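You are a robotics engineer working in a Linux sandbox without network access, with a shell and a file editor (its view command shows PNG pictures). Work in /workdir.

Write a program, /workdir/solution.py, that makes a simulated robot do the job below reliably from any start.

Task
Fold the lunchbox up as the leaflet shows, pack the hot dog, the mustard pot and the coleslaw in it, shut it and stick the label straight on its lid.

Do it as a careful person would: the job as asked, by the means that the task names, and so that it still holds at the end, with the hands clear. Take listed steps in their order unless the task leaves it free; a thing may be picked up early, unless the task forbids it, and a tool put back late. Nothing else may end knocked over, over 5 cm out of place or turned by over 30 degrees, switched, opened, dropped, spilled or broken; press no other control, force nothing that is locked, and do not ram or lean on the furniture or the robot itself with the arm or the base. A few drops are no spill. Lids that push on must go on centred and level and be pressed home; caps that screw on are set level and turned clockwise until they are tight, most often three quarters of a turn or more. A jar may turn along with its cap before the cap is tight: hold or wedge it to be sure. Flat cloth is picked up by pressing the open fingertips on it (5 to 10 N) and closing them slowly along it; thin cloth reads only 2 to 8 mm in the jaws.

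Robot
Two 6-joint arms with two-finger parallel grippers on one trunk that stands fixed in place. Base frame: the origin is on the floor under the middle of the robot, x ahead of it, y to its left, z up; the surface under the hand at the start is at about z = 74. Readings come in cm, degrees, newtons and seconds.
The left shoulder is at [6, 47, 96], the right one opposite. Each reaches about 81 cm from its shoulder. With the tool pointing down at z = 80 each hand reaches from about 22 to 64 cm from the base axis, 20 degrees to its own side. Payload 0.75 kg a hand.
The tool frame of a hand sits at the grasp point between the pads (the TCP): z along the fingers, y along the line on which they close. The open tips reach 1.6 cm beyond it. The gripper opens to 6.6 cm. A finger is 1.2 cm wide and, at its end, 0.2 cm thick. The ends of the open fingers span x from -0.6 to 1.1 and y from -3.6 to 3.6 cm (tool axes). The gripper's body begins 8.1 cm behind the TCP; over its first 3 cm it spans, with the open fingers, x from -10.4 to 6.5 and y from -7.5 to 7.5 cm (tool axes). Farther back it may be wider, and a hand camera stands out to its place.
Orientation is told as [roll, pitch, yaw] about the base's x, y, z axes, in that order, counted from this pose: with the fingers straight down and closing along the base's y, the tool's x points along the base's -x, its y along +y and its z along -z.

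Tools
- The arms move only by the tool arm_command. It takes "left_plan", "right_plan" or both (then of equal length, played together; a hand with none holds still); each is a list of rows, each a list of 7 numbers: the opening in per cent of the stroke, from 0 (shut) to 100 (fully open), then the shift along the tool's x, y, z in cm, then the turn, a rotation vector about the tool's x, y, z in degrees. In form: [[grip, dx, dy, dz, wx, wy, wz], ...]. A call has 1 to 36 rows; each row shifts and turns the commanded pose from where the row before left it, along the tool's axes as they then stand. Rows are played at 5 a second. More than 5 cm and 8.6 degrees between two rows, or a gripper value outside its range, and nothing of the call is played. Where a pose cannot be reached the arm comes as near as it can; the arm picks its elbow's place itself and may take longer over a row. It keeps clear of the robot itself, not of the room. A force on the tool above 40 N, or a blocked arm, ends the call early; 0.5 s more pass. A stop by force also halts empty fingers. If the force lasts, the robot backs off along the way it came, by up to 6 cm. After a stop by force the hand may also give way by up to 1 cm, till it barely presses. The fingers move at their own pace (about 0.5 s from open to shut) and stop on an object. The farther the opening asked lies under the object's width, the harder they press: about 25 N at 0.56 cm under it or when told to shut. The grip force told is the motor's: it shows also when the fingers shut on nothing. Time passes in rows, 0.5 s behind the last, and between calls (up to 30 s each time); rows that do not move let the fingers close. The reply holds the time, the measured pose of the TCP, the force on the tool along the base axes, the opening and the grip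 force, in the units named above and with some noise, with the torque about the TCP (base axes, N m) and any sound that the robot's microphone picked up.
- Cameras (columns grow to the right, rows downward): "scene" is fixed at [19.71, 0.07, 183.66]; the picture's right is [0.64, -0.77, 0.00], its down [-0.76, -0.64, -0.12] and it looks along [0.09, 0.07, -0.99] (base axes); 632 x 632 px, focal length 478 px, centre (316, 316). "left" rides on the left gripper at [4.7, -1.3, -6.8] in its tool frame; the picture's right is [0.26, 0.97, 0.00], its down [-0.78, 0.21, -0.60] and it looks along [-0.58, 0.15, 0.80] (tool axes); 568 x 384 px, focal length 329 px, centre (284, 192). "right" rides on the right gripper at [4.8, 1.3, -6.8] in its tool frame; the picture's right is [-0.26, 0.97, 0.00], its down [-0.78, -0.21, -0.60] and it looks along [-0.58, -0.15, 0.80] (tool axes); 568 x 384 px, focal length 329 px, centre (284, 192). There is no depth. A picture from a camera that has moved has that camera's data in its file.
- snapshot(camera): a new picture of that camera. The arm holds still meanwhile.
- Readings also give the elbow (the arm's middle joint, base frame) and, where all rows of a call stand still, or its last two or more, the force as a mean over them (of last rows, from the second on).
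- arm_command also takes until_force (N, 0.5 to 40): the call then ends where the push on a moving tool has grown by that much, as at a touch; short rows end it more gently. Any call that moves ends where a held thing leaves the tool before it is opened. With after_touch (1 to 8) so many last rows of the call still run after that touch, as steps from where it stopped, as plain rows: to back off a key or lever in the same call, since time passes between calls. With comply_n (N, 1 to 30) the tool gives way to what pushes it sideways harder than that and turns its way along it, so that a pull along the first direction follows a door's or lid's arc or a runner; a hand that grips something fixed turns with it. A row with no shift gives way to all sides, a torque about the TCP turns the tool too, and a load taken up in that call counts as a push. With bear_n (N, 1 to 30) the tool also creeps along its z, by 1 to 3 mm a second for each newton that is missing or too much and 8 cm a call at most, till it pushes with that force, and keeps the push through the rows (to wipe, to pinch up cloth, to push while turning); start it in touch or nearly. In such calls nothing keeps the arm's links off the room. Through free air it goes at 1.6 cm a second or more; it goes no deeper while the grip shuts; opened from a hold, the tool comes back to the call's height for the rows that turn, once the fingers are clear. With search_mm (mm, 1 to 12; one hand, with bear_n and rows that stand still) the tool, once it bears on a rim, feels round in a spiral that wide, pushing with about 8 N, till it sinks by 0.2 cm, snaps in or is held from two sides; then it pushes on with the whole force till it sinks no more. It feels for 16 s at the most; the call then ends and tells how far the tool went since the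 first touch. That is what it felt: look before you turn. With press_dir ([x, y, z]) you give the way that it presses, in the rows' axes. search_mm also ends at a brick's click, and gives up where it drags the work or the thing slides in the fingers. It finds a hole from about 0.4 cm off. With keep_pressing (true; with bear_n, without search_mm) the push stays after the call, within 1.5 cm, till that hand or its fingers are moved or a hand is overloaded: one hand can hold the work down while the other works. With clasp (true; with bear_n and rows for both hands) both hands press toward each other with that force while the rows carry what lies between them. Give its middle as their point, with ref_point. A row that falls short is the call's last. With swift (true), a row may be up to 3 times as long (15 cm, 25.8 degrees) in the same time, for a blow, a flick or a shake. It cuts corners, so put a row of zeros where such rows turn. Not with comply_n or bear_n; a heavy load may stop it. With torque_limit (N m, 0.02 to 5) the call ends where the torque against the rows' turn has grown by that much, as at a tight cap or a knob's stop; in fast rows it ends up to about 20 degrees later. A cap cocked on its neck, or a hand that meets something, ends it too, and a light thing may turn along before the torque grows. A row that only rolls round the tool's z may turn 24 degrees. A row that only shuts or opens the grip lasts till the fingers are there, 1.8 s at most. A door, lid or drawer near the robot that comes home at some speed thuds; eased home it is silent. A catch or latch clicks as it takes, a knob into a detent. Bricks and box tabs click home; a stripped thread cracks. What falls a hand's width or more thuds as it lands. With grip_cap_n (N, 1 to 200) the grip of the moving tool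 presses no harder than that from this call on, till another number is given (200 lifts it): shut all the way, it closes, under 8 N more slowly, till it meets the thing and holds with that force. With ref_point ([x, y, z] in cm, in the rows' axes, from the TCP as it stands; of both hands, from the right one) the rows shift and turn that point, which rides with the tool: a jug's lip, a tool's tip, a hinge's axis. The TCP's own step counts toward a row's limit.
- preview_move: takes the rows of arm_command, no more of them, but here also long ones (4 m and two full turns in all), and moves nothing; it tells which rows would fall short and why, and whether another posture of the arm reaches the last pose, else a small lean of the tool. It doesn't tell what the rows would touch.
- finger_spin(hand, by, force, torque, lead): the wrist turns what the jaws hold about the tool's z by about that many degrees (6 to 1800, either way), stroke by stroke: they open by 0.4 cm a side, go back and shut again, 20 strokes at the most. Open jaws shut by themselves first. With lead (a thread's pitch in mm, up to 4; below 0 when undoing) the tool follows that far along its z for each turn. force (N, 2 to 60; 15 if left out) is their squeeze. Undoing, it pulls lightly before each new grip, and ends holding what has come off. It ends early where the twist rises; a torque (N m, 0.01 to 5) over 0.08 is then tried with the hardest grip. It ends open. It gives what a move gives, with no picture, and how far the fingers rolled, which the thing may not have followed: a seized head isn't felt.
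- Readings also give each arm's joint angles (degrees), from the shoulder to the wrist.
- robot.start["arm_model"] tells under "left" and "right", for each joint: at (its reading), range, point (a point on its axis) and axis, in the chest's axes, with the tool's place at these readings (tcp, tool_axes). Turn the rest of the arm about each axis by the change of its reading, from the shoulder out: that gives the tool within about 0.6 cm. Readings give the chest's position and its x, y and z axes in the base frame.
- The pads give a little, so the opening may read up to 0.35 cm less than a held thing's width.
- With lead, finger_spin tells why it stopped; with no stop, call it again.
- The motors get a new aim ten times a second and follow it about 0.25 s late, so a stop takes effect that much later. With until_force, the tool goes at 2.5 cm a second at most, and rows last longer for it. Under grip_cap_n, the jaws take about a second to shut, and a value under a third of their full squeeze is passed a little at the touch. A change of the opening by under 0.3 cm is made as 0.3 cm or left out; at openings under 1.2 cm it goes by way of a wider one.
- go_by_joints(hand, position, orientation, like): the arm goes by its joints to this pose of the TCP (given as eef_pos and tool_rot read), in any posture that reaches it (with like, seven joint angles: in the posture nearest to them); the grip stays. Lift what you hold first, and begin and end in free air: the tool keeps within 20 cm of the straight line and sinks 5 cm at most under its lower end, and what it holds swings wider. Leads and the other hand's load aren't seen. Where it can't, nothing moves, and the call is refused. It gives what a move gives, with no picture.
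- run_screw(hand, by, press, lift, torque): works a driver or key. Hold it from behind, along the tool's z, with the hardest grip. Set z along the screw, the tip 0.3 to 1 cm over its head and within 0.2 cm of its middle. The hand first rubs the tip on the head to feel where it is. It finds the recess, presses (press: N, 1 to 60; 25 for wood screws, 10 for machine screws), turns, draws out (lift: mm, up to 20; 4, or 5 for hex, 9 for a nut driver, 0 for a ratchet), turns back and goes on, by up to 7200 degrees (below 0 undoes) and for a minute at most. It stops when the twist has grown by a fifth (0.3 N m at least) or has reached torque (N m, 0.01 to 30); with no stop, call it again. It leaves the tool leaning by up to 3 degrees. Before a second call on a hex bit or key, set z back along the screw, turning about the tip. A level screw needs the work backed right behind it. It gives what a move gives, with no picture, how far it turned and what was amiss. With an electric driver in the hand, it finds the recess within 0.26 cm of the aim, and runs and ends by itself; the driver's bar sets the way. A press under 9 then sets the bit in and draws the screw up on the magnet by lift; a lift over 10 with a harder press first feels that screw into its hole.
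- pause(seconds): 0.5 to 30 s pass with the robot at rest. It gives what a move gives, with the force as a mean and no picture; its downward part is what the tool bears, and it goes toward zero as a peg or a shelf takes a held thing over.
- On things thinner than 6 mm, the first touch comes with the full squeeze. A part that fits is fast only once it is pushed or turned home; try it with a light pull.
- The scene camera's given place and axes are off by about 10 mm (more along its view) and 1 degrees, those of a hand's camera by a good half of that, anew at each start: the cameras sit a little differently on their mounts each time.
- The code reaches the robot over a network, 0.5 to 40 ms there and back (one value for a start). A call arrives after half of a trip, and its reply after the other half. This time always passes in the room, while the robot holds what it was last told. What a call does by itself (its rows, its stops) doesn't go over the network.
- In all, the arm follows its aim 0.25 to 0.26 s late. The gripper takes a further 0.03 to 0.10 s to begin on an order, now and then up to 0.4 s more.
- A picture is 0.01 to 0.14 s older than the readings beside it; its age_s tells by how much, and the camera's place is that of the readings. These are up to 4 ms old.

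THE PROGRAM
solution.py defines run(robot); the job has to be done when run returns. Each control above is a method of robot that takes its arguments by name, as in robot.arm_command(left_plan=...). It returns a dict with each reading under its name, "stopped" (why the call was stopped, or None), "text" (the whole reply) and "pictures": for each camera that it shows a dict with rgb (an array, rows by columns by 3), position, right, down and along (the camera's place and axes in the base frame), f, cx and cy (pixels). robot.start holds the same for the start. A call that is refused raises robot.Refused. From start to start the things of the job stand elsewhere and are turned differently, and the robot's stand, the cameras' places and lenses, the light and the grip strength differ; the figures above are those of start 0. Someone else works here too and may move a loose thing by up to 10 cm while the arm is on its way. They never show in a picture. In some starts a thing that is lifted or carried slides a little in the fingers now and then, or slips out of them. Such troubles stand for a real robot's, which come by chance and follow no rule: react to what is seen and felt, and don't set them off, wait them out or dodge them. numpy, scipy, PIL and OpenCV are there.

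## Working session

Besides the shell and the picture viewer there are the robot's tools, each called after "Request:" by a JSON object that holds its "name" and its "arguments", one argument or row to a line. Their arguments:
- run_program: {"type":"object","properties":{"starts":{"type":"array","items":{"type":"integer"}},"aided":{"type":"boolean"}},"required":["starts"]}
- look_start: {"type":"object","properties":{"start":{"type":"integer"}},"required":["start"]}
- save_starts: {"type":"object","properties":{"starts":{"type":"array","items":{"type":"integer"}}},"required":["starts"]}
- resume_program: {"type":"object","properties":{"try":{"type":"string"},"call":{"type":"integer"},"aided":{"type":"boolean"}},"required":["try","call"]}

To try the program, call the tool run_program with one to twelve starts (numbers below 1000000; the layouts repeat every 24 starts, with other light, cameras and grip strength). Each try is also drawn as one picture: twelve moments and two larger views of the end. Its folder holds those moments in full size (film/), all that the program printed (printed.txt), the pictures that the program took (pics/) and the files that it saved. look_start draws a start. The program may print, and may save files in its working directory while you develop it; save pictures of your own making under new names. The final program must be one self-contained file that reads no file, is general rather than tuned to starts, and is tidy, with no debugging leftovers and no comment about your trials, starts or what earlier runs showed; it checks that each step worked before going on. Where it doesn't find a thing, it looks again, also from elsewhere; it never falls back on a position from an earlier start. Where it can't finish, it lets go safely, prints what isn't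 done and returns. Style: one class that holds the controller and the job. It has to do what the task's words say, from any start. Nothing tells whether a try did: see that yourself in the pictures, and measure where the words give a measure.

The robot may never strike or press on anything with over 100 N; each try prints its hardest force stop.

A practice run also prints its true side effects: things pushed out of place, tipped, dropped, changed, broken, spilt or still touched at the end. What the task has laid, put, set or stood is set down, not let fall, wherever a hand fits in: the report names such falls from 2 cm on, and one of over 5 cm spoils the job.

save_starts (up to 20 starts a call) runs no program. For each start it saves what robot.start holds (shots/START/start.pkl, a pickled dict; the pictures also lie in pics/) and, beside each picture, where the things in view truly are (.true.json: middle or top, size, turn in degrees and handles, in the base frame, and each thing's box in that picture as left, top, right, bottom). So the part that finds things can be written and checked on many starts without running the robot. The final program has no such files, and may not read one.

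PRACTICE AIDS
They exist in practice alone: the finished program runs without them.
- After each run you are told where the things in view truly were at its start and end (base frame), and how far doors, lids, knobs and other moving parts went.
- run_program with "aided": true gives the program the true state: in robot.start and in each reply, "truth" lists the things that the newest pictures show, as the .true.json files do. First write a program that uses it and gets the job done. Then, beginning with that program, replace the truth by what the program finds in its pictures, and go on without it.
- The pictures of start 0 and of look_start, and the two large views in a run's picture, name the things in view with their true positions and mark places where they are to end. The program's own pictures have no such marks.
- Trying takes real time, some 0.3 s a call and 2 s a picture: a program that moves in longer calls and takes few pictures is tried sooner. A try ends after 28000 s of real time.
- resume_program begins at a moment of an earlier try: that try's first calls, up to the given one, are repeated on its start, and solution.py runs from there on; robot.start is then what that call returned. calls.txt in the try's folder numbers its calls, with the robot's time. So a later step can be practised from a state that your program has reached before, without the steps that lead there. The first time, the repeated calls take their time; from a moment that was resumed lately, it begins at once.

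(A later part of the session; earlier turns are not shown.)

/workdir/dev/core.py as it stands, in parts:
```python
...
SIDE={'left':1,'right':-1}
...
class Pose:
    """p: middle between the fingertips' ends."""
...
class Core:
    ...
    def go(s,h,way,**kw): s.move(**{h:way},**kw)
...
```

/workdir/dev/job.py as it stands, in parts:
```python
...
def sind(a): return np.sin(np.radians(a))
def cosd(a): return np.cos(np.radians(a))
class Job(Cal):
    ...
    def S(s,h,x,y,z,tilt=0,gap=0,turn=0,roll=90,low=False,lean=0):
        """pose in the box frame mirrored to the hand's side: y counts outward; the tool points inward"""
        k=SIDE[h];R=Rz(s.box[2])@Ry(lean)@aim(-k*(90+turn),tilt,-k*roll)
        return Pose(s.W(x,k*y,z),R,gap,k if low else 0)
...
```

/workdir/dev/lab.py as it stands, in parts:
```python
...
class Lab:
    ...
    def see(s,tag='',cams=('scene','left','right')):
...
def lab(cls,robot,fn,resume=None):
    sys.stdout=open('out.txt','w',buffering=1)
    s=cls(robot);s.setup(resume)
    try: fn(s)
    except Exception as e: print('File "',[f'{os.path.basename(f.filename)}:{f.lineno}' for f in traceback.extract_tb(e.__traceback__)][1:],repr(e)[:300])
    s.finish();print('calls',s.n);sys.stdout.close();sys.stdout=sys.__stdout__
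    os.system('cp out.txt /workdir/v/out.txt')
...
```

```bash
cd /workdir && cat dev/kin.py dev/vis.py dev/cal.py
```

```text
import numpy as np
from scipy.spatial.transform import Rotation as Rot
SH={'left':np.array([6.,47,96]),'right':np.array([6.,-47,96])}
L1,L2,L3,OFF=30.59,30.0,19.97,11.24
LIM=np.array([[-175,175],[-104,70],[2,178],[-175,175],[-105,126],[-175,175]],float)
R0=np.diag([-1.,1,-1])
def rpy(r,p,y): return Rot.from_euler('xyz',[r,p,y],degrees=True).as_matrix()@R0
def torpy(R): return Rot.from_matrix(R@R0).as_euler('xyz',degrees=True)
def Rx(a):
    c,s=np.cos(np.radians(a)),np.sin(np.radians(a));return np.array([[1,0,0],[0,c,-s],[0,s,c]])
def Ry(a):
    c,s=np.cos(np.radians(a)),np.sin(np.radians(a));return np.array([[c,0,s],[0,1,0],[-s,0,c]])
def Rz(a):
    c,s=np.cos(np.radians(a)),np.sin(np.radians(a));return np.array([[c,-s,0],[s,c,0],[0,0,1]])
def aim(az,tilt,roll=0):
    """tool points to azimuth az, tilt from straight down; roll about tool z"""
    return Rz(az)@Ry(180-tilt)@Rz(roll)
def fk(h,a,pts=False):
    A=Rz(a[0]); e=SH[h]+A@Ry(a[1]+OFF)[:,2]*L1
    B=A@Ry(a[1]+a[2]); w=e+B[:,2]*L2
    R=B@Rz(a[3])@Ry(a[4])@Rz(a[5]); p=w+R[:,2]*L3
    return (p,R,e,w) if pts else (p,R)
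def ik(h,p,R,flip=False):
    w=np.asarray(p)-R[:,2]*L3-SH[h]; a1=np.degrees(np.arctan2(w[1],w[0])); r=np.hypot(w[0],w[1]); d=np.hypot(r,w[2])
    if d>L1+L2: return None
    a2=np.degrees(np.arctan2(r,w[2])-np.arccos((L1**2+d*d-L2**2)/(2*L1*d)))-OFF
    a3=180-np.degrees(np.arccos((L1**2+L2**2-d*d)/(2*L1*L2)))+OFF
    M=(Rz(a1)@Ry(a2+a3)).T@R
    a5=np.degrees(np.arccos(np.clip(M[2,2],-1,1))); a4=np.degrees(np.arctan2(M[1,2],M[0,2])); a6=np.degrees(np.arctan2(M[2,1],-M[2,0]))
    if flip: a4=(a4+360)%360-180;a5=-a5;a6=(a6+360)%360-180
    return np.array([a1,a2,a3,a4,a5,a6])
def ok(h,p,R,m=3,dmax=59):
    if np.linalg.norm(np.asarray(p)-R[:,2]*L3-SH[h])>dmax: return False
    a=ik(h,p,R); return bool(np.all(a>LIM[:,0]+m) and np.all(a<LIM[:,1]-m))
def qa(h,q):
    q=np.array(q)[[0,1,3,4,5,6]]
    return q*np.array([-1,1,1,-1,1,-1]) if h=='left' else q
def jac(h,a):
    A=Rz(a[0]); e=SH[h]+A@Ry(a[1]+OFF)[:,2]*L1
    B=A@Ry(a[1]+a[2]); w=e+B[:,2]*L2
    Cc=B@Rz(a[3]); D=Cc@Ry(a[4]); p=w+D[:,2]*L3
    ax=[np.array([0,0,1.]),A[:,1],A[:,1],B[:,2],Cc[:,1],D[:,2]]; pt=[SH[h],SH[h],e,w,w,w]
    return np.array([np.r_[np.cross(x,p-o),x] for x,o in zip(ax,pt)]).T
def grav(h,a):
    p,R,e,w=fk(h,a,True);J=jac(h,a);ax=J[3:].T;pt=[SH[h],SH[h],e,w,w,w]
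    ms=[(1,0.8,SH[h]*.3+e*.7),(2,.75,e*.4+w*.6),(5,.9,w+R[:,2]*7-R[:,0]*1.2)]
    return np.array([sum(m*.0981*np.cross(c-pt[j],[0,0,-1])@ax[j] for k,m,c in ms if k>=j) for j in range(6)])
import cv2
from geo import *
from scipy.optimize import least_squares
from scipy.ndimage import map_coordinates, minimum_filter1d
OUTLINE=[[(30.9,0),(30.9,6.5),(30.6,7.63),(29.82,8.42),(28.7,8.7),(25.3,8.7)],[(24.5,9.3),(22.7,14.55),(18.6,14.55),(17.4,14.0),(16.27,13.35),(15.07,12.39),(13.96,11.34),(13.4,10.35)],
 [(12.5,10.4),(12.3,13.4),(11.0,15.9),(6.9,15.9)],[(6.15,17.3),(5.85,23.4),(4.6,23.4)],[(2.2,23.4),(-2.2,23.4)],[(-4.6,23.4),(-5.85,23.4),(-6.15,17.3)],
 [(-6.9,15.9),(-11,15.9),(-12.3,13.4),(-12.5,10.2)],[(-12.7,9.9),(-12.7,1.3)]]
def outline_samples():
    P=[];N=[]
    for line in OUTLINE:
        for a,b in zip(np.array(line),np.array(line[1:])):
            t=unit(b-a);k=max(1,int(np.linalg.norm(b-a)/.5))
            for u in (np.arange(k)+.5)/k:
                for sg in(1,-1): P.append((a+(b-a)*u)*[1,sg]);N.append([t[1],-t[0]*sg])
    return np.array(P),np.array(N)
OP,ON=outline_samples()
def rv(v): return Rot.from_rotvec(v,degrees=True).as_matrix()
class View:
    def __init__(s,pic,name):
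        s.name=name;s.rgb=np.asarray(pic['rgb']);s.f=s.f0=pic['f'];s.c=np.array([pic['cx'],pic['cy']])-.5
        s.t=s.t0=np.array(pic['position'],float);s.R=s.R0=Rot.from_matrix(np.stack([pic['right'],pic['down'],pic['along']],1)).as_matrix()
        f=cv2.GaussianBlur(s.rgb.astype(np.float32),(0,0),.7);t=f.sum(2)+10
        s.soft=f;s.warm=(f[...,0]-f[...,2])/t;s.light=t/3
    def project(s,X,t=None,R=None,f=None):
        d=(X-(s.t if t is None else t))@(s.R if R is None else R);return d[...,:2]/np.maximum(d[...,2:],.5)*(f or s.f)+s.c
    def ground(s,u,z):
        u=np.asarray(u,float);d=np.concatenate([(u-s.c)/s.f,np.ones(u.shape[:-1]+(1,))],-1)@s.R.T
        return s.t+d*(z-s.t[2])/d[...,2:]
    def sample(s,img,u,fill=0):
        u=np.clip(u,-9,9999).astype(np.float32);return cv2.remap(img,u[...,0],u[...,1],cv2.INTER_LINEAR,borderValue=fill)
GX,GY=np.arange(-15,95,.5),np.arange(-65,85,.5)
def plan_grid(z): return np.stack([*np.meshgrid(GX,GY,indexing='ij'),np.full((len(GX),len(GY)),z)],-1)
def card_map(v):
    """+1 where the table plane shows card, -1 where bare table, 0 unknown"""
    G=plan_grid(TABLE+.2);u=v.project(G);w=v.sample(v.warm,u);l=v.sample(v.light,u)
    zone=(G[...,0]>19)&(G[...,0]<62)&(G[...,1]<48)&(G[...,1]>-45)&(l>90)
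    if zone.sum()<200: return None
    top=np.percentile(l[zone],97);white=np.median(w[zone&(l>=.93*top)]);v.white=white
    card=(w>white+.065)&(l>.45*top);bare=(w<white+.045)&(l>.65*top)
    return (card.astype(np.float32)-bare)*(G[...,0]<72)*(G[...,0]>8)
_stamps={}
def stamp(yaw):
    if yaw not in _stamps:
        m=np.zeros((145,145),np.uint8)
        for p in PANELS.values(): cv2.fillPoly(m,[np.round((np.array(p[3])@Rz(yaw)[:2,:2].T*2+72)[:,::-1]*8).astype(np.int32)],1,shift=3)
        k=cv2.getStructuringElement(cv2.MORPH_ELLIPSE,(11,11))
        _stamps[yaw]=2.*m-cv2.dilate(m,k)-.7*cv2.erode(m,k)
    return _stamps[yaw].astype(np.float32)
def match_blank(M,near=None,reach=6,yaws=None):
    best=(-1e9,None)
    for yaw in yaws:
        S=cv2.filter2D(M,-1,stamp(yaw),borderType=cv2.BORDER_CONSTANT)
        if near is not None: S[np.hypot(GX[:,None]-near[0],GY[None]-near[1])>reach]=-1e9
        i,j=np.unravel_index(S.argmax(),S.shape)
        if S[i,j]>best[0]: best=(S[i,j],np.array([GX[i],GY[j],yaw],float))
    return best
def blank_points(pose,t):
    A=Rz(pose[2])[:2,:2];P=OP@A.T+pose[:2];N=ON@A.T
    z=np.where(((t[:2]-P)*N).sum(1)>0,TABLE,TABLE+.3)
    return np.c_[P,z],np.c_[N,z*0]
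def blank_edges(v,t,R,pose,rng):
    X,N=blank_points(pose,t);u=v.project(X,t,R);T=v.project(X+.1*np.c_[-N[:,1],N[:,0],N[:,2]],t,R)-u;n=np.c_[T[:,1],-T[:,0]];n/=np.linalg.norm(n,axis=1)[:,None]+1e-9
    n*=np.sign((n*(v.project(X+.1*N,t,R)-u)).sum(1))[:,None]
    ss=np.arange(-rng-5,rng+5.1,.5);q=u[:,None]+n[:,None]*ss[:,None]
    Cc=v.sample(v.warm,q);B=v.sample(v.light,q)
    g=(Cc[:,:-8]-Cc[:,8:])[:,6:-6];g2=(Cc[:,:-4]-Cc[:,4:])[:,8:-8]
    okk=(minimum_filter1d(B,21,axis=1)[:,10:-10]>50)&(B[:,20:]>B[:,:-20]*.85)&(B[:,:-20]>80)
    sc=(g+g2)*okk;k=np.clip(sc.argmax(1),1,sc.shape[1]-2);i=np.arange(len(k))
    good=(g[i,k]>.045)&okk[i,k-1]&okk[i,k+1]&((X-t)@R[:,2]>3)
    a0,a1,a2=sc[i,k-1],sc[i,k],sc[i,k+1];d=ss[10:-10][k]+.5*np.clip(.5*(a0-a2)/np.minimum(a0-2*a1+a2,-1e-6),-1,1)
    return np.where(good)[0],(u+n*d[:,None])[good],n[good]
def trace_blank(v,guess,reach=6,turn=9):
    """Finds the blank's outline in one view; stores matches and the apparent pose."""
    M=card_map(v)
    if M is None: return False
    y0=3*round(guess[2]/3);_,pose=match_blank(M,guess,reach,range(y0-turn,y0+turn+1,3));x=np.zeros(6)
    px=v.f/np.linalg.norm(v.t-[*pose[:2],TABLE]);mid=np.r_[pose[:2],TABLE]
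    cam=lambda x:(mid+rv(x[3:])@(v.t-mid)+x[:3],rv(x[3:])@v.R)
    for rng,fs in((round(1.8*px),.4*px),(round(px),.2*px),(5,1),(3,.5)):
        i,m,n=blank_edges(v,*cam(x),pose,rng)
        if len(i)<30: return False
        X=blank_points(pose,v.t)[0][i]
        r=least_squares(lambda x:np.r_[((v.project(X,*cam(x))-m)*n).sum(1),x[:3]*fs*.2,x[3:]*fs*.15],x,loss='cauchy',f_scale=fs);x=r.x
    k=abs(r.fun[:-6])<1;v.match=(i[k],m[k],n[k]);v.apparent=pose;v.traced=cam(x)
    return k.sum()>=50 and k.mean()>.65
from vis import *
CAMPOS={h:np.array([4.75,-1.27*SIDE[h],-6.81]) for h in HANDS}
class Cal(Core):
    def __init__(s,robot):
        super().__init__(robot)
        s.mount={h:np.zeros(7) for h in HANDS};s.scene=None
    def look(s,name):
        v=View(s.call('snapshot',camera=name)['pictures'][name],name)
        if name in HANDS:
            v.a=s.joints(name);p,R=fk(name,v.a);v.mt=R.T@(v.t0-p);v.mR=R.T@v.R0
        s.place(v);return v
    def camera(s,v,off,mount):
        p,R=fk(v.name,v.a+off);return p+R@(v.mt+mount[:3]),R@rv(mount[3:6])@v.mR,v.f0*(1+mount[6]/100)
    def place(s,v):
        if v.name in HANDS: v.t,v.R,v.f=s.camera(v,s.off[v.name],s.mount[v.name])
        elif s.scene: v.t,v.R=s.scene
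    def viewpoint(s,h,target,az,tilt,roll,height,gap=STROKE):
        """mirror-symmetric angles, given for the right hand"""
        sg=-SIDE[h];R=aim(az*sg,tilt,roll*sg);d=R@unit([-.45,.11*SIDE[h],.89]);c=R@(CAMPOS[h]-TIP)
        p=np.asarray(target)-d*(target[2]-TABLE-height-c[2])/d[2]-c
        p[0]=np.clip(p[0],24,52);home=np.array([34,24*SIDE[h],p[2]])
        for t in np.linspace(0,1,21):
            P=Pose(p+(home-p)*t,R,gap)
            try:
                if s.solve(h,P)[2]>40: return P
            except Unreachable: pass
        raise Unreachable('view')
    def park(s,h): return Pose([30,44*SIDE[h],98],aim(-25*SIDE[h],10),STROKE)
    def calibrate(s):
        v=View(s.robot.start['pictures']['scene'],'scene')
        _,s.box=match_blank(card_map(v),(32,8),32,range(-60,61,4))
        s.sync('left',s.park('left'))
        views=[]
        for h in('right','left'):
            for k,(az,tilt,roll,height) in enumerate([(60,5,0,24),(50,30,-85,17),(100,15,-25,13),(75,-8,20,13),(100,30,95,17),(45,15,60,22)]):
                P=s.viewpoint(h,s.W(9,3*SIDE[h]),az,tilt,roll,height)
                if k==0 and h=='right': s.sync(h,P)
                else: s.swing(**{h:P})
                v=s.look(h);good=trace_blank(v,s.box,10 if k==0 else 6);print(h,k,good,len(v.match[0]),v.apparent)
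                if good:
                    views.append(v)
                    if len(views)==1: s.box=v.apparent
            s.swing(**{h:s.park(h)})
        s.fit_arms(views)
        v=s.look('scene')
        if trace_blank(v,s.box,10):
            A=Rz(s.box[2]-v.apparent[2]);t,R=v.traced;s.scene=(A@(t-[*v.apparent[:2],0])+[*s.box[:2],0],A@R)
        return views
    def fit_arms(s,views):
        sig=np.r_[np.tile([.7,.5,.6,2.5,1.5,2.5,.5,.5,.5,.5,.5,.3,.4],2)];X=[blank_points(s.box,v.t)[0][v.match[0]] for v in views];b0=s.box.copy()
        def f(x):
            o=[x[:26]/sig];A=Rz(x[28]);c=np.r_[b0[:2],0]
            for v,P in zip(views,X):
                y=x[:13] if v.name=='left' else x[13:26]
                o.append(((v.project((P-c)@A.T+c+[x[26],x[27],0],*s.camera(v,y[:6],y[6:]))-v.match[1])*v.match[2]).sum(1)*.4)
            return np.concatenate(o)
        r=least_squares(f,np.zeros(29));x=r.x
        s.box=b0+x[26:];s.off={'left':x[:6],'right':x[13:19]};s.mount={'left':x[6:13],'right':x[19:26]}
        for v in views: s.place(v)
        print('CAL rms',np.std(r.fun[26:])/.4,s.box,x[:13],x[13:26])
```

View /workdir/v/see.png

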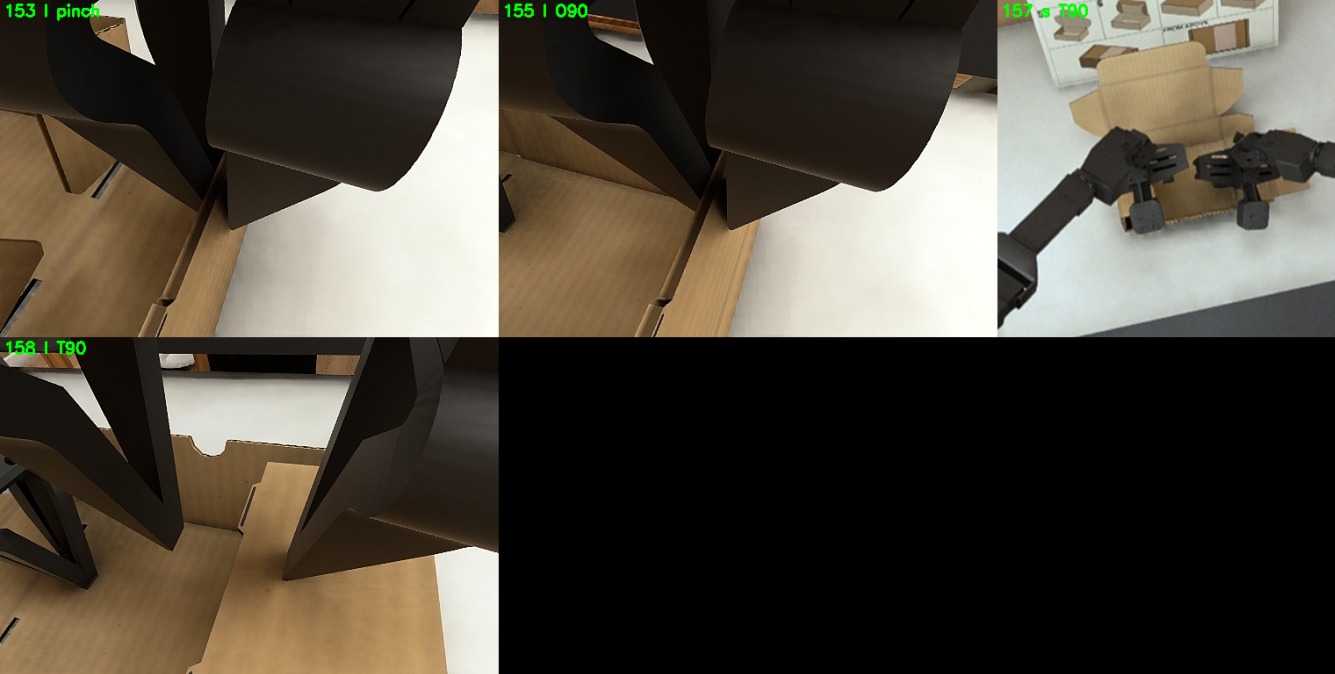

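View /workdir/start0/pics/000_scene.png

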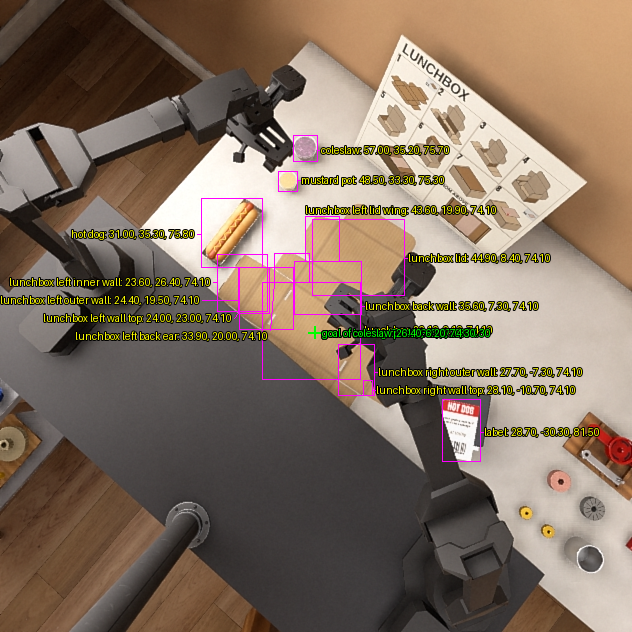

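```bash
cd /workdir && cat v/out.txt && ls runs | tail -5 && ls runs/039_start5 && ls v && python3 -c "
import json
for t in json.load(open('shots/5/pics/000_scene.true.json'))['things']: print(t)
"
```

```text
[152] 295.9 L(-0.9 17.4 3.6) e(1 3 1) F(-12 10 6) g0.2
  SEE[153] pinch: 42.1 6.0 74.1 y0 t0 F=71.5 B=68.7 lFE=85.1 lBE=80.8 lT=7.6 lI=81.8
[154] 298.3 L(-0.8 10.3 10.6) e(2 1 3) F(-11 11 4) g0.2
  SEE[155] O90: 42.1 6.0 74.1 y0 t0 F=71.5 B=68.7 lFE=89.9 lBE=89.9 lO=90.2 lT=-3.5 lI=6.4
[156] 300.9 L(-0.9 4.0 7.6) e(1 -4 3) F(2 -2 7) g3.7
  SEE[158] T90: 42.1 6.0 74.1 y0 t0 F=71.5 B=68.7 lFE=91.3 lO=90.4 lT=10.7 lI=77.8
calls 158
035_start5
036_start5
037_start5
038_start5
039_start5
calls.txt
film
film.png
out.txt
pics
printed.txt
see.png
solution.py
states.pkl
a.png
b.png
m0.png
m1.png
m2.png
m3.png
out.txt
see.png
{'name': 'lunchbox', 'centre': [28.4, 3.4, 74.1], 'size': [20.6, 12.8, 0.3], 'yaw': -85.0, 'tilt': 0, 'foot_top_z': [74.0, 74.3], 'box': [250, 304, 370, 396]}
{'name': 'hot dog', 'centre': [28.0, 33.9, 75.8], 'size': [16.6, 5.4, 3.6], 'yaw': -180.0, 'tilt': 0, 'foot_top_z': [74.0, 77.6], 'box': [134, 339, 175, 428]}
{'name': 'lunchbox inside', 'top': [28.8, 3.4, 74.3], 'size': [16.2, 10.1], 'yaw': -85.0}
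{'name': 'mustard pot', 'centre': [44.0, 47.1, 75.3], 'size': [4.4, 4.4, 2.7], 'yaw': 131.0, 'tilt': 0, 'foot_top_z': [74.0, 76.7], 'box': [62, 307, 87, 330]}
{'name': 'coleslaw', 'centre': [42.8, 35.3, 75.7], 'size': [5.6, 5.6, 3.4], 'yaw': 57.0, 'tilt': 0, 'foot_top_z': [74.0, 77.4], 'box': [119, 296, 149, 325]}
{'name': 'label', 'centre': [31.0, -33.8, 81.5], 'size': [7.6, 11.4, 0.0], 'yaw': -111.0, 'tilt': 0, 'foot_top_z': [81.4, 81.6], 'box': [477, 256, 519, 289]}
{'name': 'lunchbox right outer wall', 'centre': [29.6, -10.1, 74.1], 'moves': 'turns', 'axis': [-1.0, -0.09, 0.0], 'pivot': [29.3, -6.9, 74.1], 'now': 0.0, 'shut_open': [90.0, 0.0], 'box': [349, 296, 401, 364]}
{'name': 'lunchbox front wall', 'centre': [18.9, 2.6, 74.1], 'moves': 'turns', 'axis': [-0.09, 1.0, 0.0], 'pivot': [22.0, 2.8, 74.1], 'now': 0.0, 'shut_open': [90.0, 0.0], 'box': [270, 365, 374, 405]}
{'name': 'lunchbox back wall', 'centre': [37.9, 4.2, 74.1], 'moves': 'turns', 'axis': [0.09, -1.0, 0.0], 'pivot': [34.8, 3.9, 74.1], 'now': -0.0, 'shut_open': [90.0, 0.0], 'box': [242, 283, 348, 334]}
{'name': 'lunchbox right wall top', 'centre': [29.9, -13.5, 74.1], 'moves': 'turns', 'axis': [-1.0, -0.09, 0.0], 'pivot': [29.9, -13.2, 74.1], 'now': 0.0, 'shut_open': [90.0, 0.0], 'box': [381, 300, 403, 353]}
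{'name': 'lunchbox right front ear', 'centre': [20.1, -10.2, 74.1], 'handles': [[20.7, -12.5, 74.1]], 'moves': 'turns', 'axis': [-1.0, -0.09, 0.0], 'pivot': [19.7, -7.4, 74.1], 'now': -0.0, 'shut_open': [90.0, 0.0], 'box': [369, 358, 404, 383]}
{'name': 'lunchbox right back ear', 'centre': [38.9, -8.6, 74.1], 'handles': [[38.7, -11.0, 74.1]], 'moves': 'turns', 'axis': [-1.0, -0.09, 0.0], 'pivot': [38.9, -5.7, 74.1], 'now': 0.0, 'shut_open': [90.0, 0.0], 'box': [344, 289, 369, 303]}
{'name': 'lunchbox left inner wall', 'centre': [26.6, 23.7, 74.1], 'handles': [[26.4, 26.0, 74.1]], 'moves': 'turns', 'axis': [1.0, 0.09, 0.0], 'pivot': [26.9, 20.6, 74.1], 'now': 0.0, 'shut_open': [90.0, 0.0], 'box': [186, 346, 233, 413]}
{'name': 'lunchbox right inner wall', 'centre': [30.2, -16.9, 74.1], 'handles': [[30.4, -19.3, 74.1]], 'moves': 'turns', 'axis': [-1.0, -0.09, 0.0], 'pivot': [29.9, -13.9, 74.1], 'now': 0.0, 'shut_open': [90.0, 0.0], 'box': [385, 293, 432, 352]}
{'name': 'lunchbox left back ear', 'centre': [36.7, 17.0, 74.1], 'handles': [[36.1, 19.3, 74.1]], 'moves': 'turns', 'axis': [1.0, 0.09, 0.0], 'pivot': [37.1, 14.2, 74.1], 'now': 0.0, 'shut_open': [90.0, 0.0], 'box': [216, 305, 251, 341]}
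{'name': 'lunchbox left wall top', 'centre': [26.9, 20.3, 74.1], 'moves': 'turns', 'axis': [1.0, 0.09, 0.0], 'pivot': [27.0, 20.0, 74.1], 'now': 0.0, 'shut_open': [90.0, 0.0], 'box': [216, 345, 236, 405]}
```

```bash
cd /workdir && cat > solution.py <<'E'
import sys; sys.path.insert(0,'/workdir/dev')
from lab import *
def exp(s):
    h,o='left','right';X=0
    def at(y,z,gap,tilt=0,finger=-1):
        P=s.S(h,X,y,z,tilt,roll=-90);return Pose(P.p,P.R,gap,-SIDE[h]*finger)
    def arc(f,r=4.4,out=10.8):
        y=np.interp(f,[30,90],[10.1,9.6])-r*cosd(f)-.2*sind(f);z=np.interp(f,[30,90],[7.1,6.5])-r*sind(f)+.2*cosd(f)
        return at(y,z,out-y-.2,np.interp(f,[0,40],[-8,0]))
    X=-1
    s.go(h,[at(6.2,7.0,0,0,1),at(5.8,6.8,0,-8),at(5.8,7.0,5.6,-10)],speed=4,hold=1);s.see('swap',[h])
    s.go(h,[arc(f) for f in(15,25,35,45)],speed=4);s.see('45',[h])
    s.go(h,[arc(f) for f in(55,65,75)],speed=4);s.see('75',[h])
    s.go(h,[arc(f) for f in(85,90)],speed=4);s.see('90',[h])
    s.go(h,[at(10,2.1,.6,0,0)],speed=4,hold=2);s.see('squeeze',[h])
    s.go(h,[at(10,2.1,3,0,0),at(10,12,3,0,0)],speed=6);s.see('free',['scene',h])
def run(robot): lab(Dev,robot,exp,('039_start5',158))
E
python3 dev/dry.py 5
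```

```text
dry ok, 10 s, calls 171
```

Request:
{"name": "resume_program", "arguments": {
  "try": "039_start5",
  "call": 158,
  "aided": true
}}

```text
start 5: the program ran to its end; ended at 307 s after 5 calls; force stops 1, the hardest at 43 N; side effects: lunch box is still touched; lunch box left inner is still touched; picture: runs/040_start5/film.png
truly, at the start (base frame, cm): lunchbox middle [28.4, 3.4, 74.1], turned -85.0 degrees; hot dog middle [28.0, 33.9, 75.8], turned -180.0 degrees; lunchbox inside top [28.8, 3.4, 74.3], turned -85.0 degrees; mustard pot middle [44.0, 47.1, 75.3], turned 131.0 degrees; coleslaw middle [42.8, 35.3, 75.7], turned 57.0 degrees; label middle [31.0, -33.8, 81.5], turned -111.0 degrees; lunchbox right outer wall middle [29.6, -10.1, 74.1], turned to 0.0 degrees (shut 90.0, open 0.0); lunchbox front wall middle [18.9, 2.6, 74.1], turned to 0.0 degrees (shut 90.0, open 0.0); lunchbox back wall middle [37.9, 4.2, 74.1], turned to -0.0 degrees (shut 90.0, open 0.0); lunchbox right wall top middle [29.9, -13.5, 74.1], turned to 0.0 degrees (shut 90.0, open 0.0); lunchbox right front ear middle [20.1, -10.2, 74.1], turned to -0.0 degrees (shut 90.0, open 0.0); lunchbox right back ear middle [38.9, -8.6, 74.1], turned to 0.0 degrees (shut 90.0, open 0.0); lunchbox left inner wall middle [26.6, 23.7, 74.1], turned to 0.0 degrees (shut 90.0, open 0.0); lunchbox right inner wall middle [30.2, -16.9, 74.1], turned to 0.0 degrees (shut 90.0, open 0.0); lunchbox left back ear middle [36.7, 17.0, 74.1], turned to 0.0 degrees (shut 90.0, open 0.0); lunchbox left wall top middle [26.9, 20.3, 74.1], turned to 0.0 degrees (shut 90.0, open 0.0)
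truly, at the end (base frame, cm): lunchbox middle [42.1, 6.0, 74.1], turned -90.0 degrees; hot dog middle [30.2, 44.8, 75.8], turned -180.0 degrees; lunchbox inside top [42.5, 6.0, 74.3], turned -90.0 degrees; mustard pot middle [44.0, 47.1, 75.3], turned 131.0 degrees; coleslaw middle [52.2, 44.5, 75.7], turned 58.0 degrees; label middle [31.0, -33.8, 81.5], turned -111.0 degrees; lunchbox left inner wall middle [42.1, 12.3, 80.4], turned to 82.2 degrees (shut 90.0, open 0.0); lunchbox left wall top middle [42.2, 15.5, 80.7], turned to 13.0 degrees (shut 90.0, open 0.0); lunchbox left front ear middle [37.3, 15.0, 77.9], turned to 111.5 degrees (shut 90.0, open 0.0); lunchbox left outer wall middle [42.2, 16.0, 77.3], turned to 96.5 degrees (shut 90.0, open 0.0); lunchbox right outer wall middle [42.0, -7.5, 74.2], turned to 0.1 degrees (shut 90.0, open 0.0); lunchbox right front ear middle [34.6, -6.8, 77.0], turned to -0.7 degrees (shut 90.0, open 0.0); lunchbox front wall middle [34.7, 6.0, 77.1], turned to 71.6 degrees (shut 90.0, open 0.0); lunchbox right wall top middle [42.0, -11.0, 74.2], turned to 0.9 degrees (shut 90.0, open 0.0); lunchbox right back ear middle [49.3, -6.9, 77.0], turned to -0.9 degrees (shut 90.0, open 0.0); lunchbox back wall middle [49.4, 5.9, 77.2], turned to 73.1 degrees (shut 90.0, open 0.0)
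truly, parts that move: lunchbox right outer wall turns from 90 (shut) to 0 (open) degrees: 0 at the start, 0 to 0.1 on the way, 0.1 at the end; lunchbox front wall turns from 90 (shut) to 0 (open) degrees: 0 at the start, 0 to 71.7 on the way, 71.6 at the end; lunchbox back wall turns from 90 (shut) to 0 (open) degrees: -0 at the start, -0 to 73.1 on the way, 73.1 at the end; lunchbox right wall top turns from 90 (shut) to 0 (open) degrees: 0 at the start, 0 to 0.9 on the way, 0.9 at the end; lunchbox right front ear turns from 90 (shut) to 0 (open) degrees: -0 at the start, -0.7 to -0 on the way, -0.7 at the end; lunchbox right back ear turns from 90 (shut) to 0 (open) degrees: 0 at the start, -0.9 to 0 on the way, -0.9 at the end; lunchbox left inner wall turns from 90 (shut) to 0 (open) degrees: 0 at the start, 0 to 88.6 on the way, 82.2 at the end; lunchbox right inner wall turns from 90 (shut) to 0 (open) degrees: 0 at the start, 0 to 0 on the way, 0 at the end
```

```bash
cat /workdir/v/out.txt
```

```text
[159] 303.8 L(-0.8 8.4 7.8) e(2 -3 3) F(10 -14 -2) g5.6
  (back~66)  SEE[160] swap: 42.1 6.0 74.1 y0 t0 F=71.5 lFE=86.2 lBE=85.9 lO=81.2 lT=9.6 lI=88.6
[161] 305.8 L(-0.9 6.7 7.1) e(1 -21 31) F(1 -13 36) g3.7
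  (back~71)  SEE[162] 45: 42.1 6.0 74.1 y0 t0 F=71.7 lFE=111 lBE=118 lO=96.7 lT=11.2 lI=85.7
[163] 306.6 L(-0.9 6.8 7.1) e(1 -28 47) F(-6 6 3) g3.5
   !! stopped in row 2 (left hand): the force on the tool passed its limit at 43 N (the readings are from after the stop); the commanded pose is now the measured one
File " ['solution.py:13', 'core.py:86', 'core.py:85', 'lab.py:81', 'core.py:72'] Stopped('stopped in row 2 (left hand): the force on the tool passed its limit at 43 N (the readings are from after the stop); the commanded pose is now the measured one')
calls 163
```

View /workdir/v/see.png

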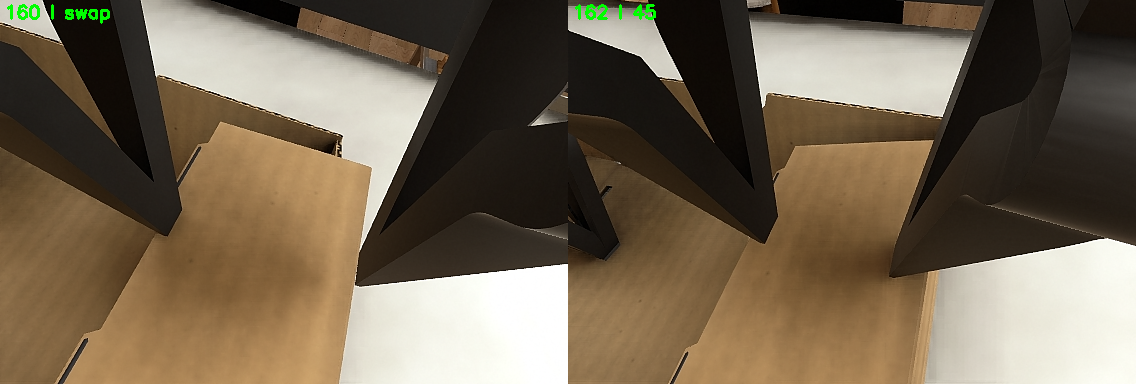

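```bash
cd /workdir && cat > solution.py <<'E'
import sys; sys.path.insert(0,'/workdir/dev')
from lab import *
def exp(s):
    h,o='left','right';X=-1
    def at(y,z,gap,tilt=0,finger=-1):
        P=s.S(h,X,y,z,tilt,roll=-90);return Pose(P.p,P.R,gap,-SIDE[h]*finger)
    def arc(f,r=4.2,out=10.8):
        y=np.interp(f,[30,90],[10.1,9.6])-r*cosd(f)-.2*sind(f);z=np.interp(f,[30,90],[7.1,6.5])-r*sind(f)+.2*cosd(f)
        return at(y,z,out-y-.2,0)
    s.go(h,[at(6.6,7.1,0,0,1),at(6.4,7.0,0,-5),at(6.5,7.1,6.6,-7)],speed=4,hold=1);s.see('swap',[h])
    s.go(h,[at(6.5,5.2,6.6,0),arc(30)],speed=4);s.see('30',[h])
    s.go(h,[arc(f) for f in(40,50)],speed=4);s.see('50',[h])
    s.go(h,[arc(f) for f in(60,70,75)],speed=4);s.see('75',[h])
    s.go(h,[arc(f) for f in(85,90)],speed=4);s.see('90',[h])
    s.go(h,[at(10,2.3,.6,0,0)],speed=4,hold=2);s.see('squeeze',[h])
    s.go(h,[at(10,2.3,3,0,0),at(10,12,3,0,0)],speed=6);s.see('free',['scene',h])
def run(robot): lab(Dev,robot,exp,('039_start5',158))
E
python3 dev/dry.py 5
```

```text
dry ok, 11 s, calls 173
```

Request:
{"name": "resume_program", "arguments": {
  "try": "039_start5",
  "call": 158,
  "aided": true
}}

```text
start 5: the program ran to its end; ended at 308 s after 7 calls; force stops 1, the hardest at 46 N; side effects: lunch box is still touched; lunch box left side is still touched; lunch box left inner is still touched; picture: runs/041_start5/film.png
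truly, at the start (base frame, cm): lunchbox middle [28.4, 3.4, 74.1], turned -85.0 degrees; hot dog middle [28.0, 33.9, 75.8], turned -180.0 degrees; lunchbox inside top [28.8, 3.4, 74.3], turned -85.0 degrees; mustard pot middle [44.0, 47.1, 75.3], turned 131.0 degrees; coleslaw middle [42.8, 35.3, 75.7], turned 57.0 degrees; label middle [31.0, -33.8, 81.5], turned -111.0 degrees; lunchbox right outer wall middle [29.6, -10.1, 74.1], turned to 0.0 degrees (shut 90.0, open 0.0); lunchbox front wall middle [18.9, 2.6, 74.1], turned to 0.0 degrees (shut 90.0, open 0.0); lunchbox back wall middle [37.9, 4.2, 74.1], turned to -0.0 degrees (shut 90.0, open 0.0); lunchbox right wall top middle [29.9, -13.5, 74.1], turned to 0.0 degrees (shut 90.0, open 0.0); lunchbox right front ear middle [20.1, -10.2, 74.1], turned to -0.0 degrees (shut 90.0, open 0.0); lunchbox right back ear middle [38.9, -8.6, 74.1], turned to 0.0 degrees (shut 90.0, open 0.0); lunchbox left inner wall middle [26.6, 23.7, 74.1], turned to 0.0 degrees (shut 90.0, open 0.0); lunchbox right inner wall middle [30.2, -16.9, 74.1], turned to 0.0 degrees (shut 90.0, open 0.0); lunchbox left back ear middle [36.7, 17.0, 74.1], turned to 0.0 degrees (shut 90.0, open 0.0); lunchbox left wall top middle [26.9, 20.3, 74.1], turned to 0.0 degrees (shut 90.0, open 0.0)
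truly, at the end (base frame, cm): lunchbox middle [42.1, 6.0, 74.1], turned -90.0 degrees; hot dog middle [30.2, 44.8, 75.8], turned -180.0 degrees; lunchbox inside top [42.5, 6.0, 74.3], turned -90.0 degrees; mustard pot middle [44.0, 47.1, 75.3], turned 131.0 degrees; coleslaw middle [52.2, 44.5, 75.7], turned 58.0 degrees; label middle [31.0, -33.8, 81.5], turned -111.0 degrees; lunchbox left inner wall middle [42.1, 12.5, 80.3], turned to 90.0 degrees (shut 90.0, open 0.0); lunchbox left wall top middle [42.2, 15.6, 80.8], turned to 8.2 degrees (shut 90.0, open 0.0); lunchbox left outer wall middle [42.2, 16.0, 77.3], turned to 95.8 degrees (shut 90.0, open 0.0); lunchbox left front ear middle [37.4, 15.1, 77.9], turned to 109.1 degrees (shut 90.0, open 0.0); lunchbox right outer wall middle [42.0, -7.5, 74.2], turned to 0.1 degrees (shut 90.0, open 0.0); lunchbox right front ear middle [34.6, -6.8, 77.0], turned to -0.7 degrees (shut 90.0, open 0.0); lunchbox front wall middle [34.7, 6.1, 77.1], turned to 71.8 degrees (shut 90.0, open 0.0); lunchbox right wall top middle [42.0, -11.0, 74.2], turned to 0.9 degrees (shut 90.0, open 0.0); lunchbox right back ear middle [49.4, -6.9, 77.0], turned to -0.9 degrees (shut 90.0, open 0.0); lunchbox back wall middle [49.5, 6.0, 77.2], turned to 71.6 degrees (shut 90.0, open 0.0)
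truly, parts that move: lunchbox right outer wall turns from 90 (shut) to 0 (open) degrees: 0 at the start, 0 to 0.1 on the way, 0.1 at the end; lunchbox front wall turns from 90 (shut) to 0 (open) degrees: 0 at the start, 0 to 71.9 on the way, 71.8 at the end; lunchbox back wall turns from 90 (shut) to 0 (open) degrees: -0 at the start, -0 to 71.6 on the way, 71.6 at the end; lunchbox right wall top turns from 90 (shut) to 0 (open) degrees: 0 at the start, 0 to 0.9 on the way, 0.9 at the end; lunchbox right front ear turns from 90 (shut) to 0 (open) degrees: -0 at the start, -0.7 to -0 on the way, -0.7 at the end; lunchbox right back ear turns from 90 (shut) to 0 (open) degrees: 0 at the start, -0.9 to 0 on the way, -0.9 at the end; lunchbox left inner wall turns from 90 (shut) to 0 (open) degrees: 0 at the start, 0 to 95.1 on the way, 90 at the end; lunchbox right inner wall turns from 90 (shut) to 0 (open) degrees: 0 at the start, 0 to 0 on the way, 0 at the end
```

```bash
cat /workdir/v/out.txt
```

```text
[159] 303.8 L(-0.8 9.7 7.8) e(2 -1 3) F(11 -12 -1) g6.6
  SEE[160] swap: 42.1 6.0 74.1 y0 t0 F=71.5 B=68.7 lFE=85.2 lO=76.4 lT=9.5 lI=91.4
[161] 305.4 L(-0.8 7.9 6.2) e(2 -7 10) F(-9 7 10) g4.4
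  SEE[162] 30: 42.1 6.0 74.1 y0 t0 F=71.6 B=70.7 lFE=106 lO=95 lT=5.4 lI=92.7
[163] 306.3 L(-0.7 7.7 6.0) e(3 -12 22) F(0 -4 32) g4.3
  SEE[164] 50: 42.1 6.0 74.1 y0 t0 F=71.7 B=71.3 lFE=109 lO=96 lT=3.4 lI=95.1
[165] 307.6 L(-0.7 7.7 6.1) e(3 -19 34) F(-4 6 2) g4.5
   !! stopped in row 3 (left hand): the force on the tool passed its limit at 46 N (the readings are from after the stop); the commanded pose is now the measured one
File " ['solution.py:13', 'core.py:86', 'core.py:85', 'lab.py:81', 'core.py:72'] Stopped('stopped in row 3 (left hand): the force on the tool passed its limit at 46 N (the readings are from after the stop); the commanded pose is now the measured one')
calls 165
```

View /workdir/v/see.png

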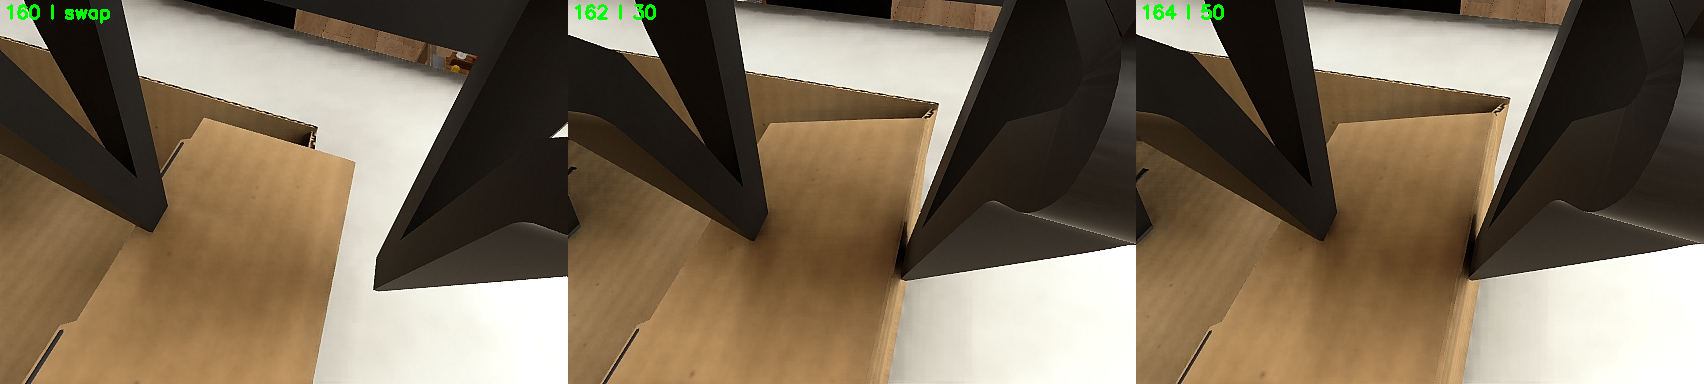

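```bash
cd /workdir && for r in 031 032 033 034 035 036 037 038; do echo == $r; grep -h "lab(Dev" runs/${r}_start5/solution.py; grep -B1 SEE runs/${r}_start5/out.txt | grep -v '^--' | cut -c1-130 | awk '/^\[/{t=$2;next}{print t,$0}'; done; cat runs/032_start5/solution.py runs/037_start5/solution.py
```

```text
== 031
def run(robot): lab(Dev,robot,exp,('030_start5',80))
139.9   (front~1)  SEE[83] hold: 37.1 6.7 74.2 y-2 t0 lBE=-5.7 rBE=-5.7
162.2   (back~71)  SEE[89] free: 41.3 6.8 74.2 y-1 t0 
181.0   SEE[97] p1: 41.6 6.8 74.1 y-1 t0 B=72.1
187.0   SEE[102] p2: 41.7 6.8 74.1 y-2 t0 B=72.1
== 032
def run(robot): lab(Dev,robot,exp,('031_start5',92))
   SEE[93] : 41.5 6.8 74.1 y-1 t0 B=72.1
181.0   SEE[98] p1: 41.7 6.8 74.1 y-2 t0 B=72
186.4   SEE[103] p2: 41.9 6.8 74.1 y-3 t0 B=72
== 033
def run(robot): lab(Dev,robot,exp,('031_start5',92))
   SEE[93] : 41.5 6.8 74.1 y-1 t0 B=72.1
177.0   SEE[95] land: 41.5 6.8 74.1 y-1 t0 B=72.1
178.0   SEE[97] closed: 41.5 6.8 74.1 y-1 t0 B=72.1
178.8   SEE[99] 0.1: 41.6 6.8 74.1 y-1 t0 B=72.1
179.6   SEE[101] 0.3: 41.8 6.8 74.1 y-2 t0 B=72.1
180.4   SEE[103] 0.6: 41.8 6.8 74.1 y-2 t0 B=72.1
181.3   SEE[105] 1.0: 41.9 6.7 74.1 y-3 t0 B=72
182.3   SEE[107] 1.5: 41.9 6.7 74.1 y-3 t0 B=72
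183.3   SEE[109] 2.2: 41.9 6.7 74.1 y-3 t0 B=72
== 034
def run(robot): lab(Dev,robot,exp,('031_start5',89))
171.3   SEE[92] : 41.4 6.8 74.1 y-1 t0 B=72.1
177.3   SEE[99] p1: 41.5 6.8 74.1 y-1 t0 B=72.1
== 035
def run(robot): lab(Dev,robot,exp,('034_start5',92))
174.4   SEE[96] : 41.4 6.8 74.1 y-1 t0 B=72.1
175.4   SEE[98] : 41.6 6.7 74.1 y-1 t0 B=72
176.4   SEE[100] : 41.7 6.7 74.1 y-2 t0 F=2.4 B=72
177.4   SEE[102] : 41.8 6.7 74.1 y-2 t0 F=5.7 B=72
178.4   SEE[104] : 41.8 6.7 74.1 y-2 t0 F=10.2 B=72
180.3   SEE[107] p1: 41.9 6.7 74.1 y-2 t0 B=72
== 036
def run(robot): lab(Dev,robot,exp,('031_start5',85))
159.2   (front~1)  SEE[87] : 41.2 6.8 74.2 y-1 t0 B=82.1 lW=-7
171.0   SEE[93] tipped: 39.0 6.9 78.9 y-1 t47 F=47.1 B=81.6 lO=2 lW=-3.8 rO=2
182.3   SEE[97] rest: 41.0 6.7 74.1 y-1 t0 F=10.2 B=68.3
182.3 PRY z0 0.15 bite -0.38 [0.22 1.03 0.83 1.03]
182.3   SEE[106] 60: 41.9 6.3 74.1 y2 t0 F=45.6 B=59.1
203.1   SEE[108] 105: 41.9 6.3 74.1 y2 t0 F=89.2 B=59.1
205.1   SEE[111] 140: 41.9 6.3 74.1 y2 t0 F=136 B=59.1 lFE=-2.8 rFE=-2.8
== 037
def run(robot): lab(Dev,robot,exp,('036_start5',111))
206.1   SEE[114] : 42.1 6.3 74.1 y1 t0 F=142 B=58.8 lFE=-13.9 rFE=-13.9
236.9   SEE[120] walls: 41.7 6.0 74.1 y1 t0 F=83.9 B=59.4
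249.7   SEE[124] BE: 41.9 6.0 74.1 y0 t0 F=83.9 B=68.9 lBE=148
259.4   SEE[128] FE: 41.9 6.0 74.1 y0 t0 F=71.4 B=68.7 lFE=155 lBE=80.8
262.0   SEE[131] ears: 41.9 6.0 74.1 y0 t0 F=71.4 B=68.7 lFE=85.1 lBE=80.8
== 038
def run(robot): lab(Dev,robot,exp,('037_start5',131))
281.9   SEE[144] p1: 42.0 6.0 74.1 y0 t0 F=71.4 B=68.7 lFE=85.1 lI=10.2
281.9 PRY z0 -0.11 bite 0.41 [0.5  1.28 0.37 0.17]
281.9   (back~66)  SEE[151] 60: 42.1 6.0 74.1 y0 t0 F=71.5 lFE=85.1 lBE=80.8 lT=13.5 lI=51.6
295.9   (back~66)  SEE[153] T90: 42.1 6.0 74.1 y0 t0 F=71.5 lFE=85.1 lBE=80.8 lO=15.1 lT=12.9 lI=87.2
298.9   SEE[156] O90: 42.1 6.0 74.1 y0 t0 F=71.5 B=68.7 lFE=85.1 lBE=80.8 lO=3.9
import sys; sys.path.insert(0,'/workdir/dev')
from lab import *
def exp(s):
    h,o='left','right'
    R=s.A(0,7,90);Q=s.goal[o];s.truebox();s.shots.pop()
    s.pry(h,(-6.4,6),0,6.3,0,22,R);s.see('p1',['scene']);s.shots.pop()
    s.pry(h,(-6.4,6),0,6.3,5,48,R);s.see('p2',['scene'])
    assert getattr(s,'dry',0) or s.T['lunchbox front wall']['now']>10
    at=s.pry(h,(-6.4,6),0,6.3,18,90,R,False)
    arc=lambda t:at(4.4*cosd(t)+.2*sind(t),4.4*sind(t)+.15-.2*cosd(t))
    s.go(h,arc(105),speed=4);s.see('105',['scene'])
    Q2=s.pin(o,-2,18,30,turn=0,N=15);s.go(o,[up(Q,.6),up(Q2,.6),Q2],speed=8)
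    s.go(h,[arc(120),arc(132),arc(142)],speed=4);s.call('pause',seconds=12);s.see('140',['scene',o])
    s.go(h,[arc(120),arc(100),at(3,4.4),at(3,8)],speed=5);s.truebox('free',['scene',o])
def run(robot): lab(Dev,robot,exp,('031_start5',92))
import sys; sys.path.insert(0,'/workdir/dev')
from lab import *
def exp(s):
    h,o='left','right';R=s.goal[h].R;u=Rz(s.box[2])[:,0];low=-np.sign(R[:,1]@u)
    at=lambda r,z,gap=3.8:Pose(s.W(-6.4,3,z)-u*r,R,gap,low)
    arc=lambda t:at(5*cosd(t)+.2*sind(t),5*sind(t)+.15-.2*cosd(t))
    s.go(h,arc(146).moved(push=u*6),speed=4);s.call('pause',seconds=12);s.see('',['scene']);s.shots.pop()
    s.go(h,[arc(120),arc(100),at(3,4.4),at(3,8)],speed=5)
    Q=s.pin(o,-1,6.5,25,turn=-15,roll=-100,N=22)
    s.move(left=Pose(s.W(-8,22,12),R,3.8),right=[up(s.goal[o],1),up(s.goal[o],9).moved([-6,-6,0])])
    s.swing(right=up(Q,9).moved([-4,-6,0]));s.go(o,[up(Q,1),up(Q,0),Q]);s.truebox('walls')
    s.ears(h);s.truebox('ears',['scene',h])
def run(robot): lab(Dev,robot,exp,('036_start5',111))
```

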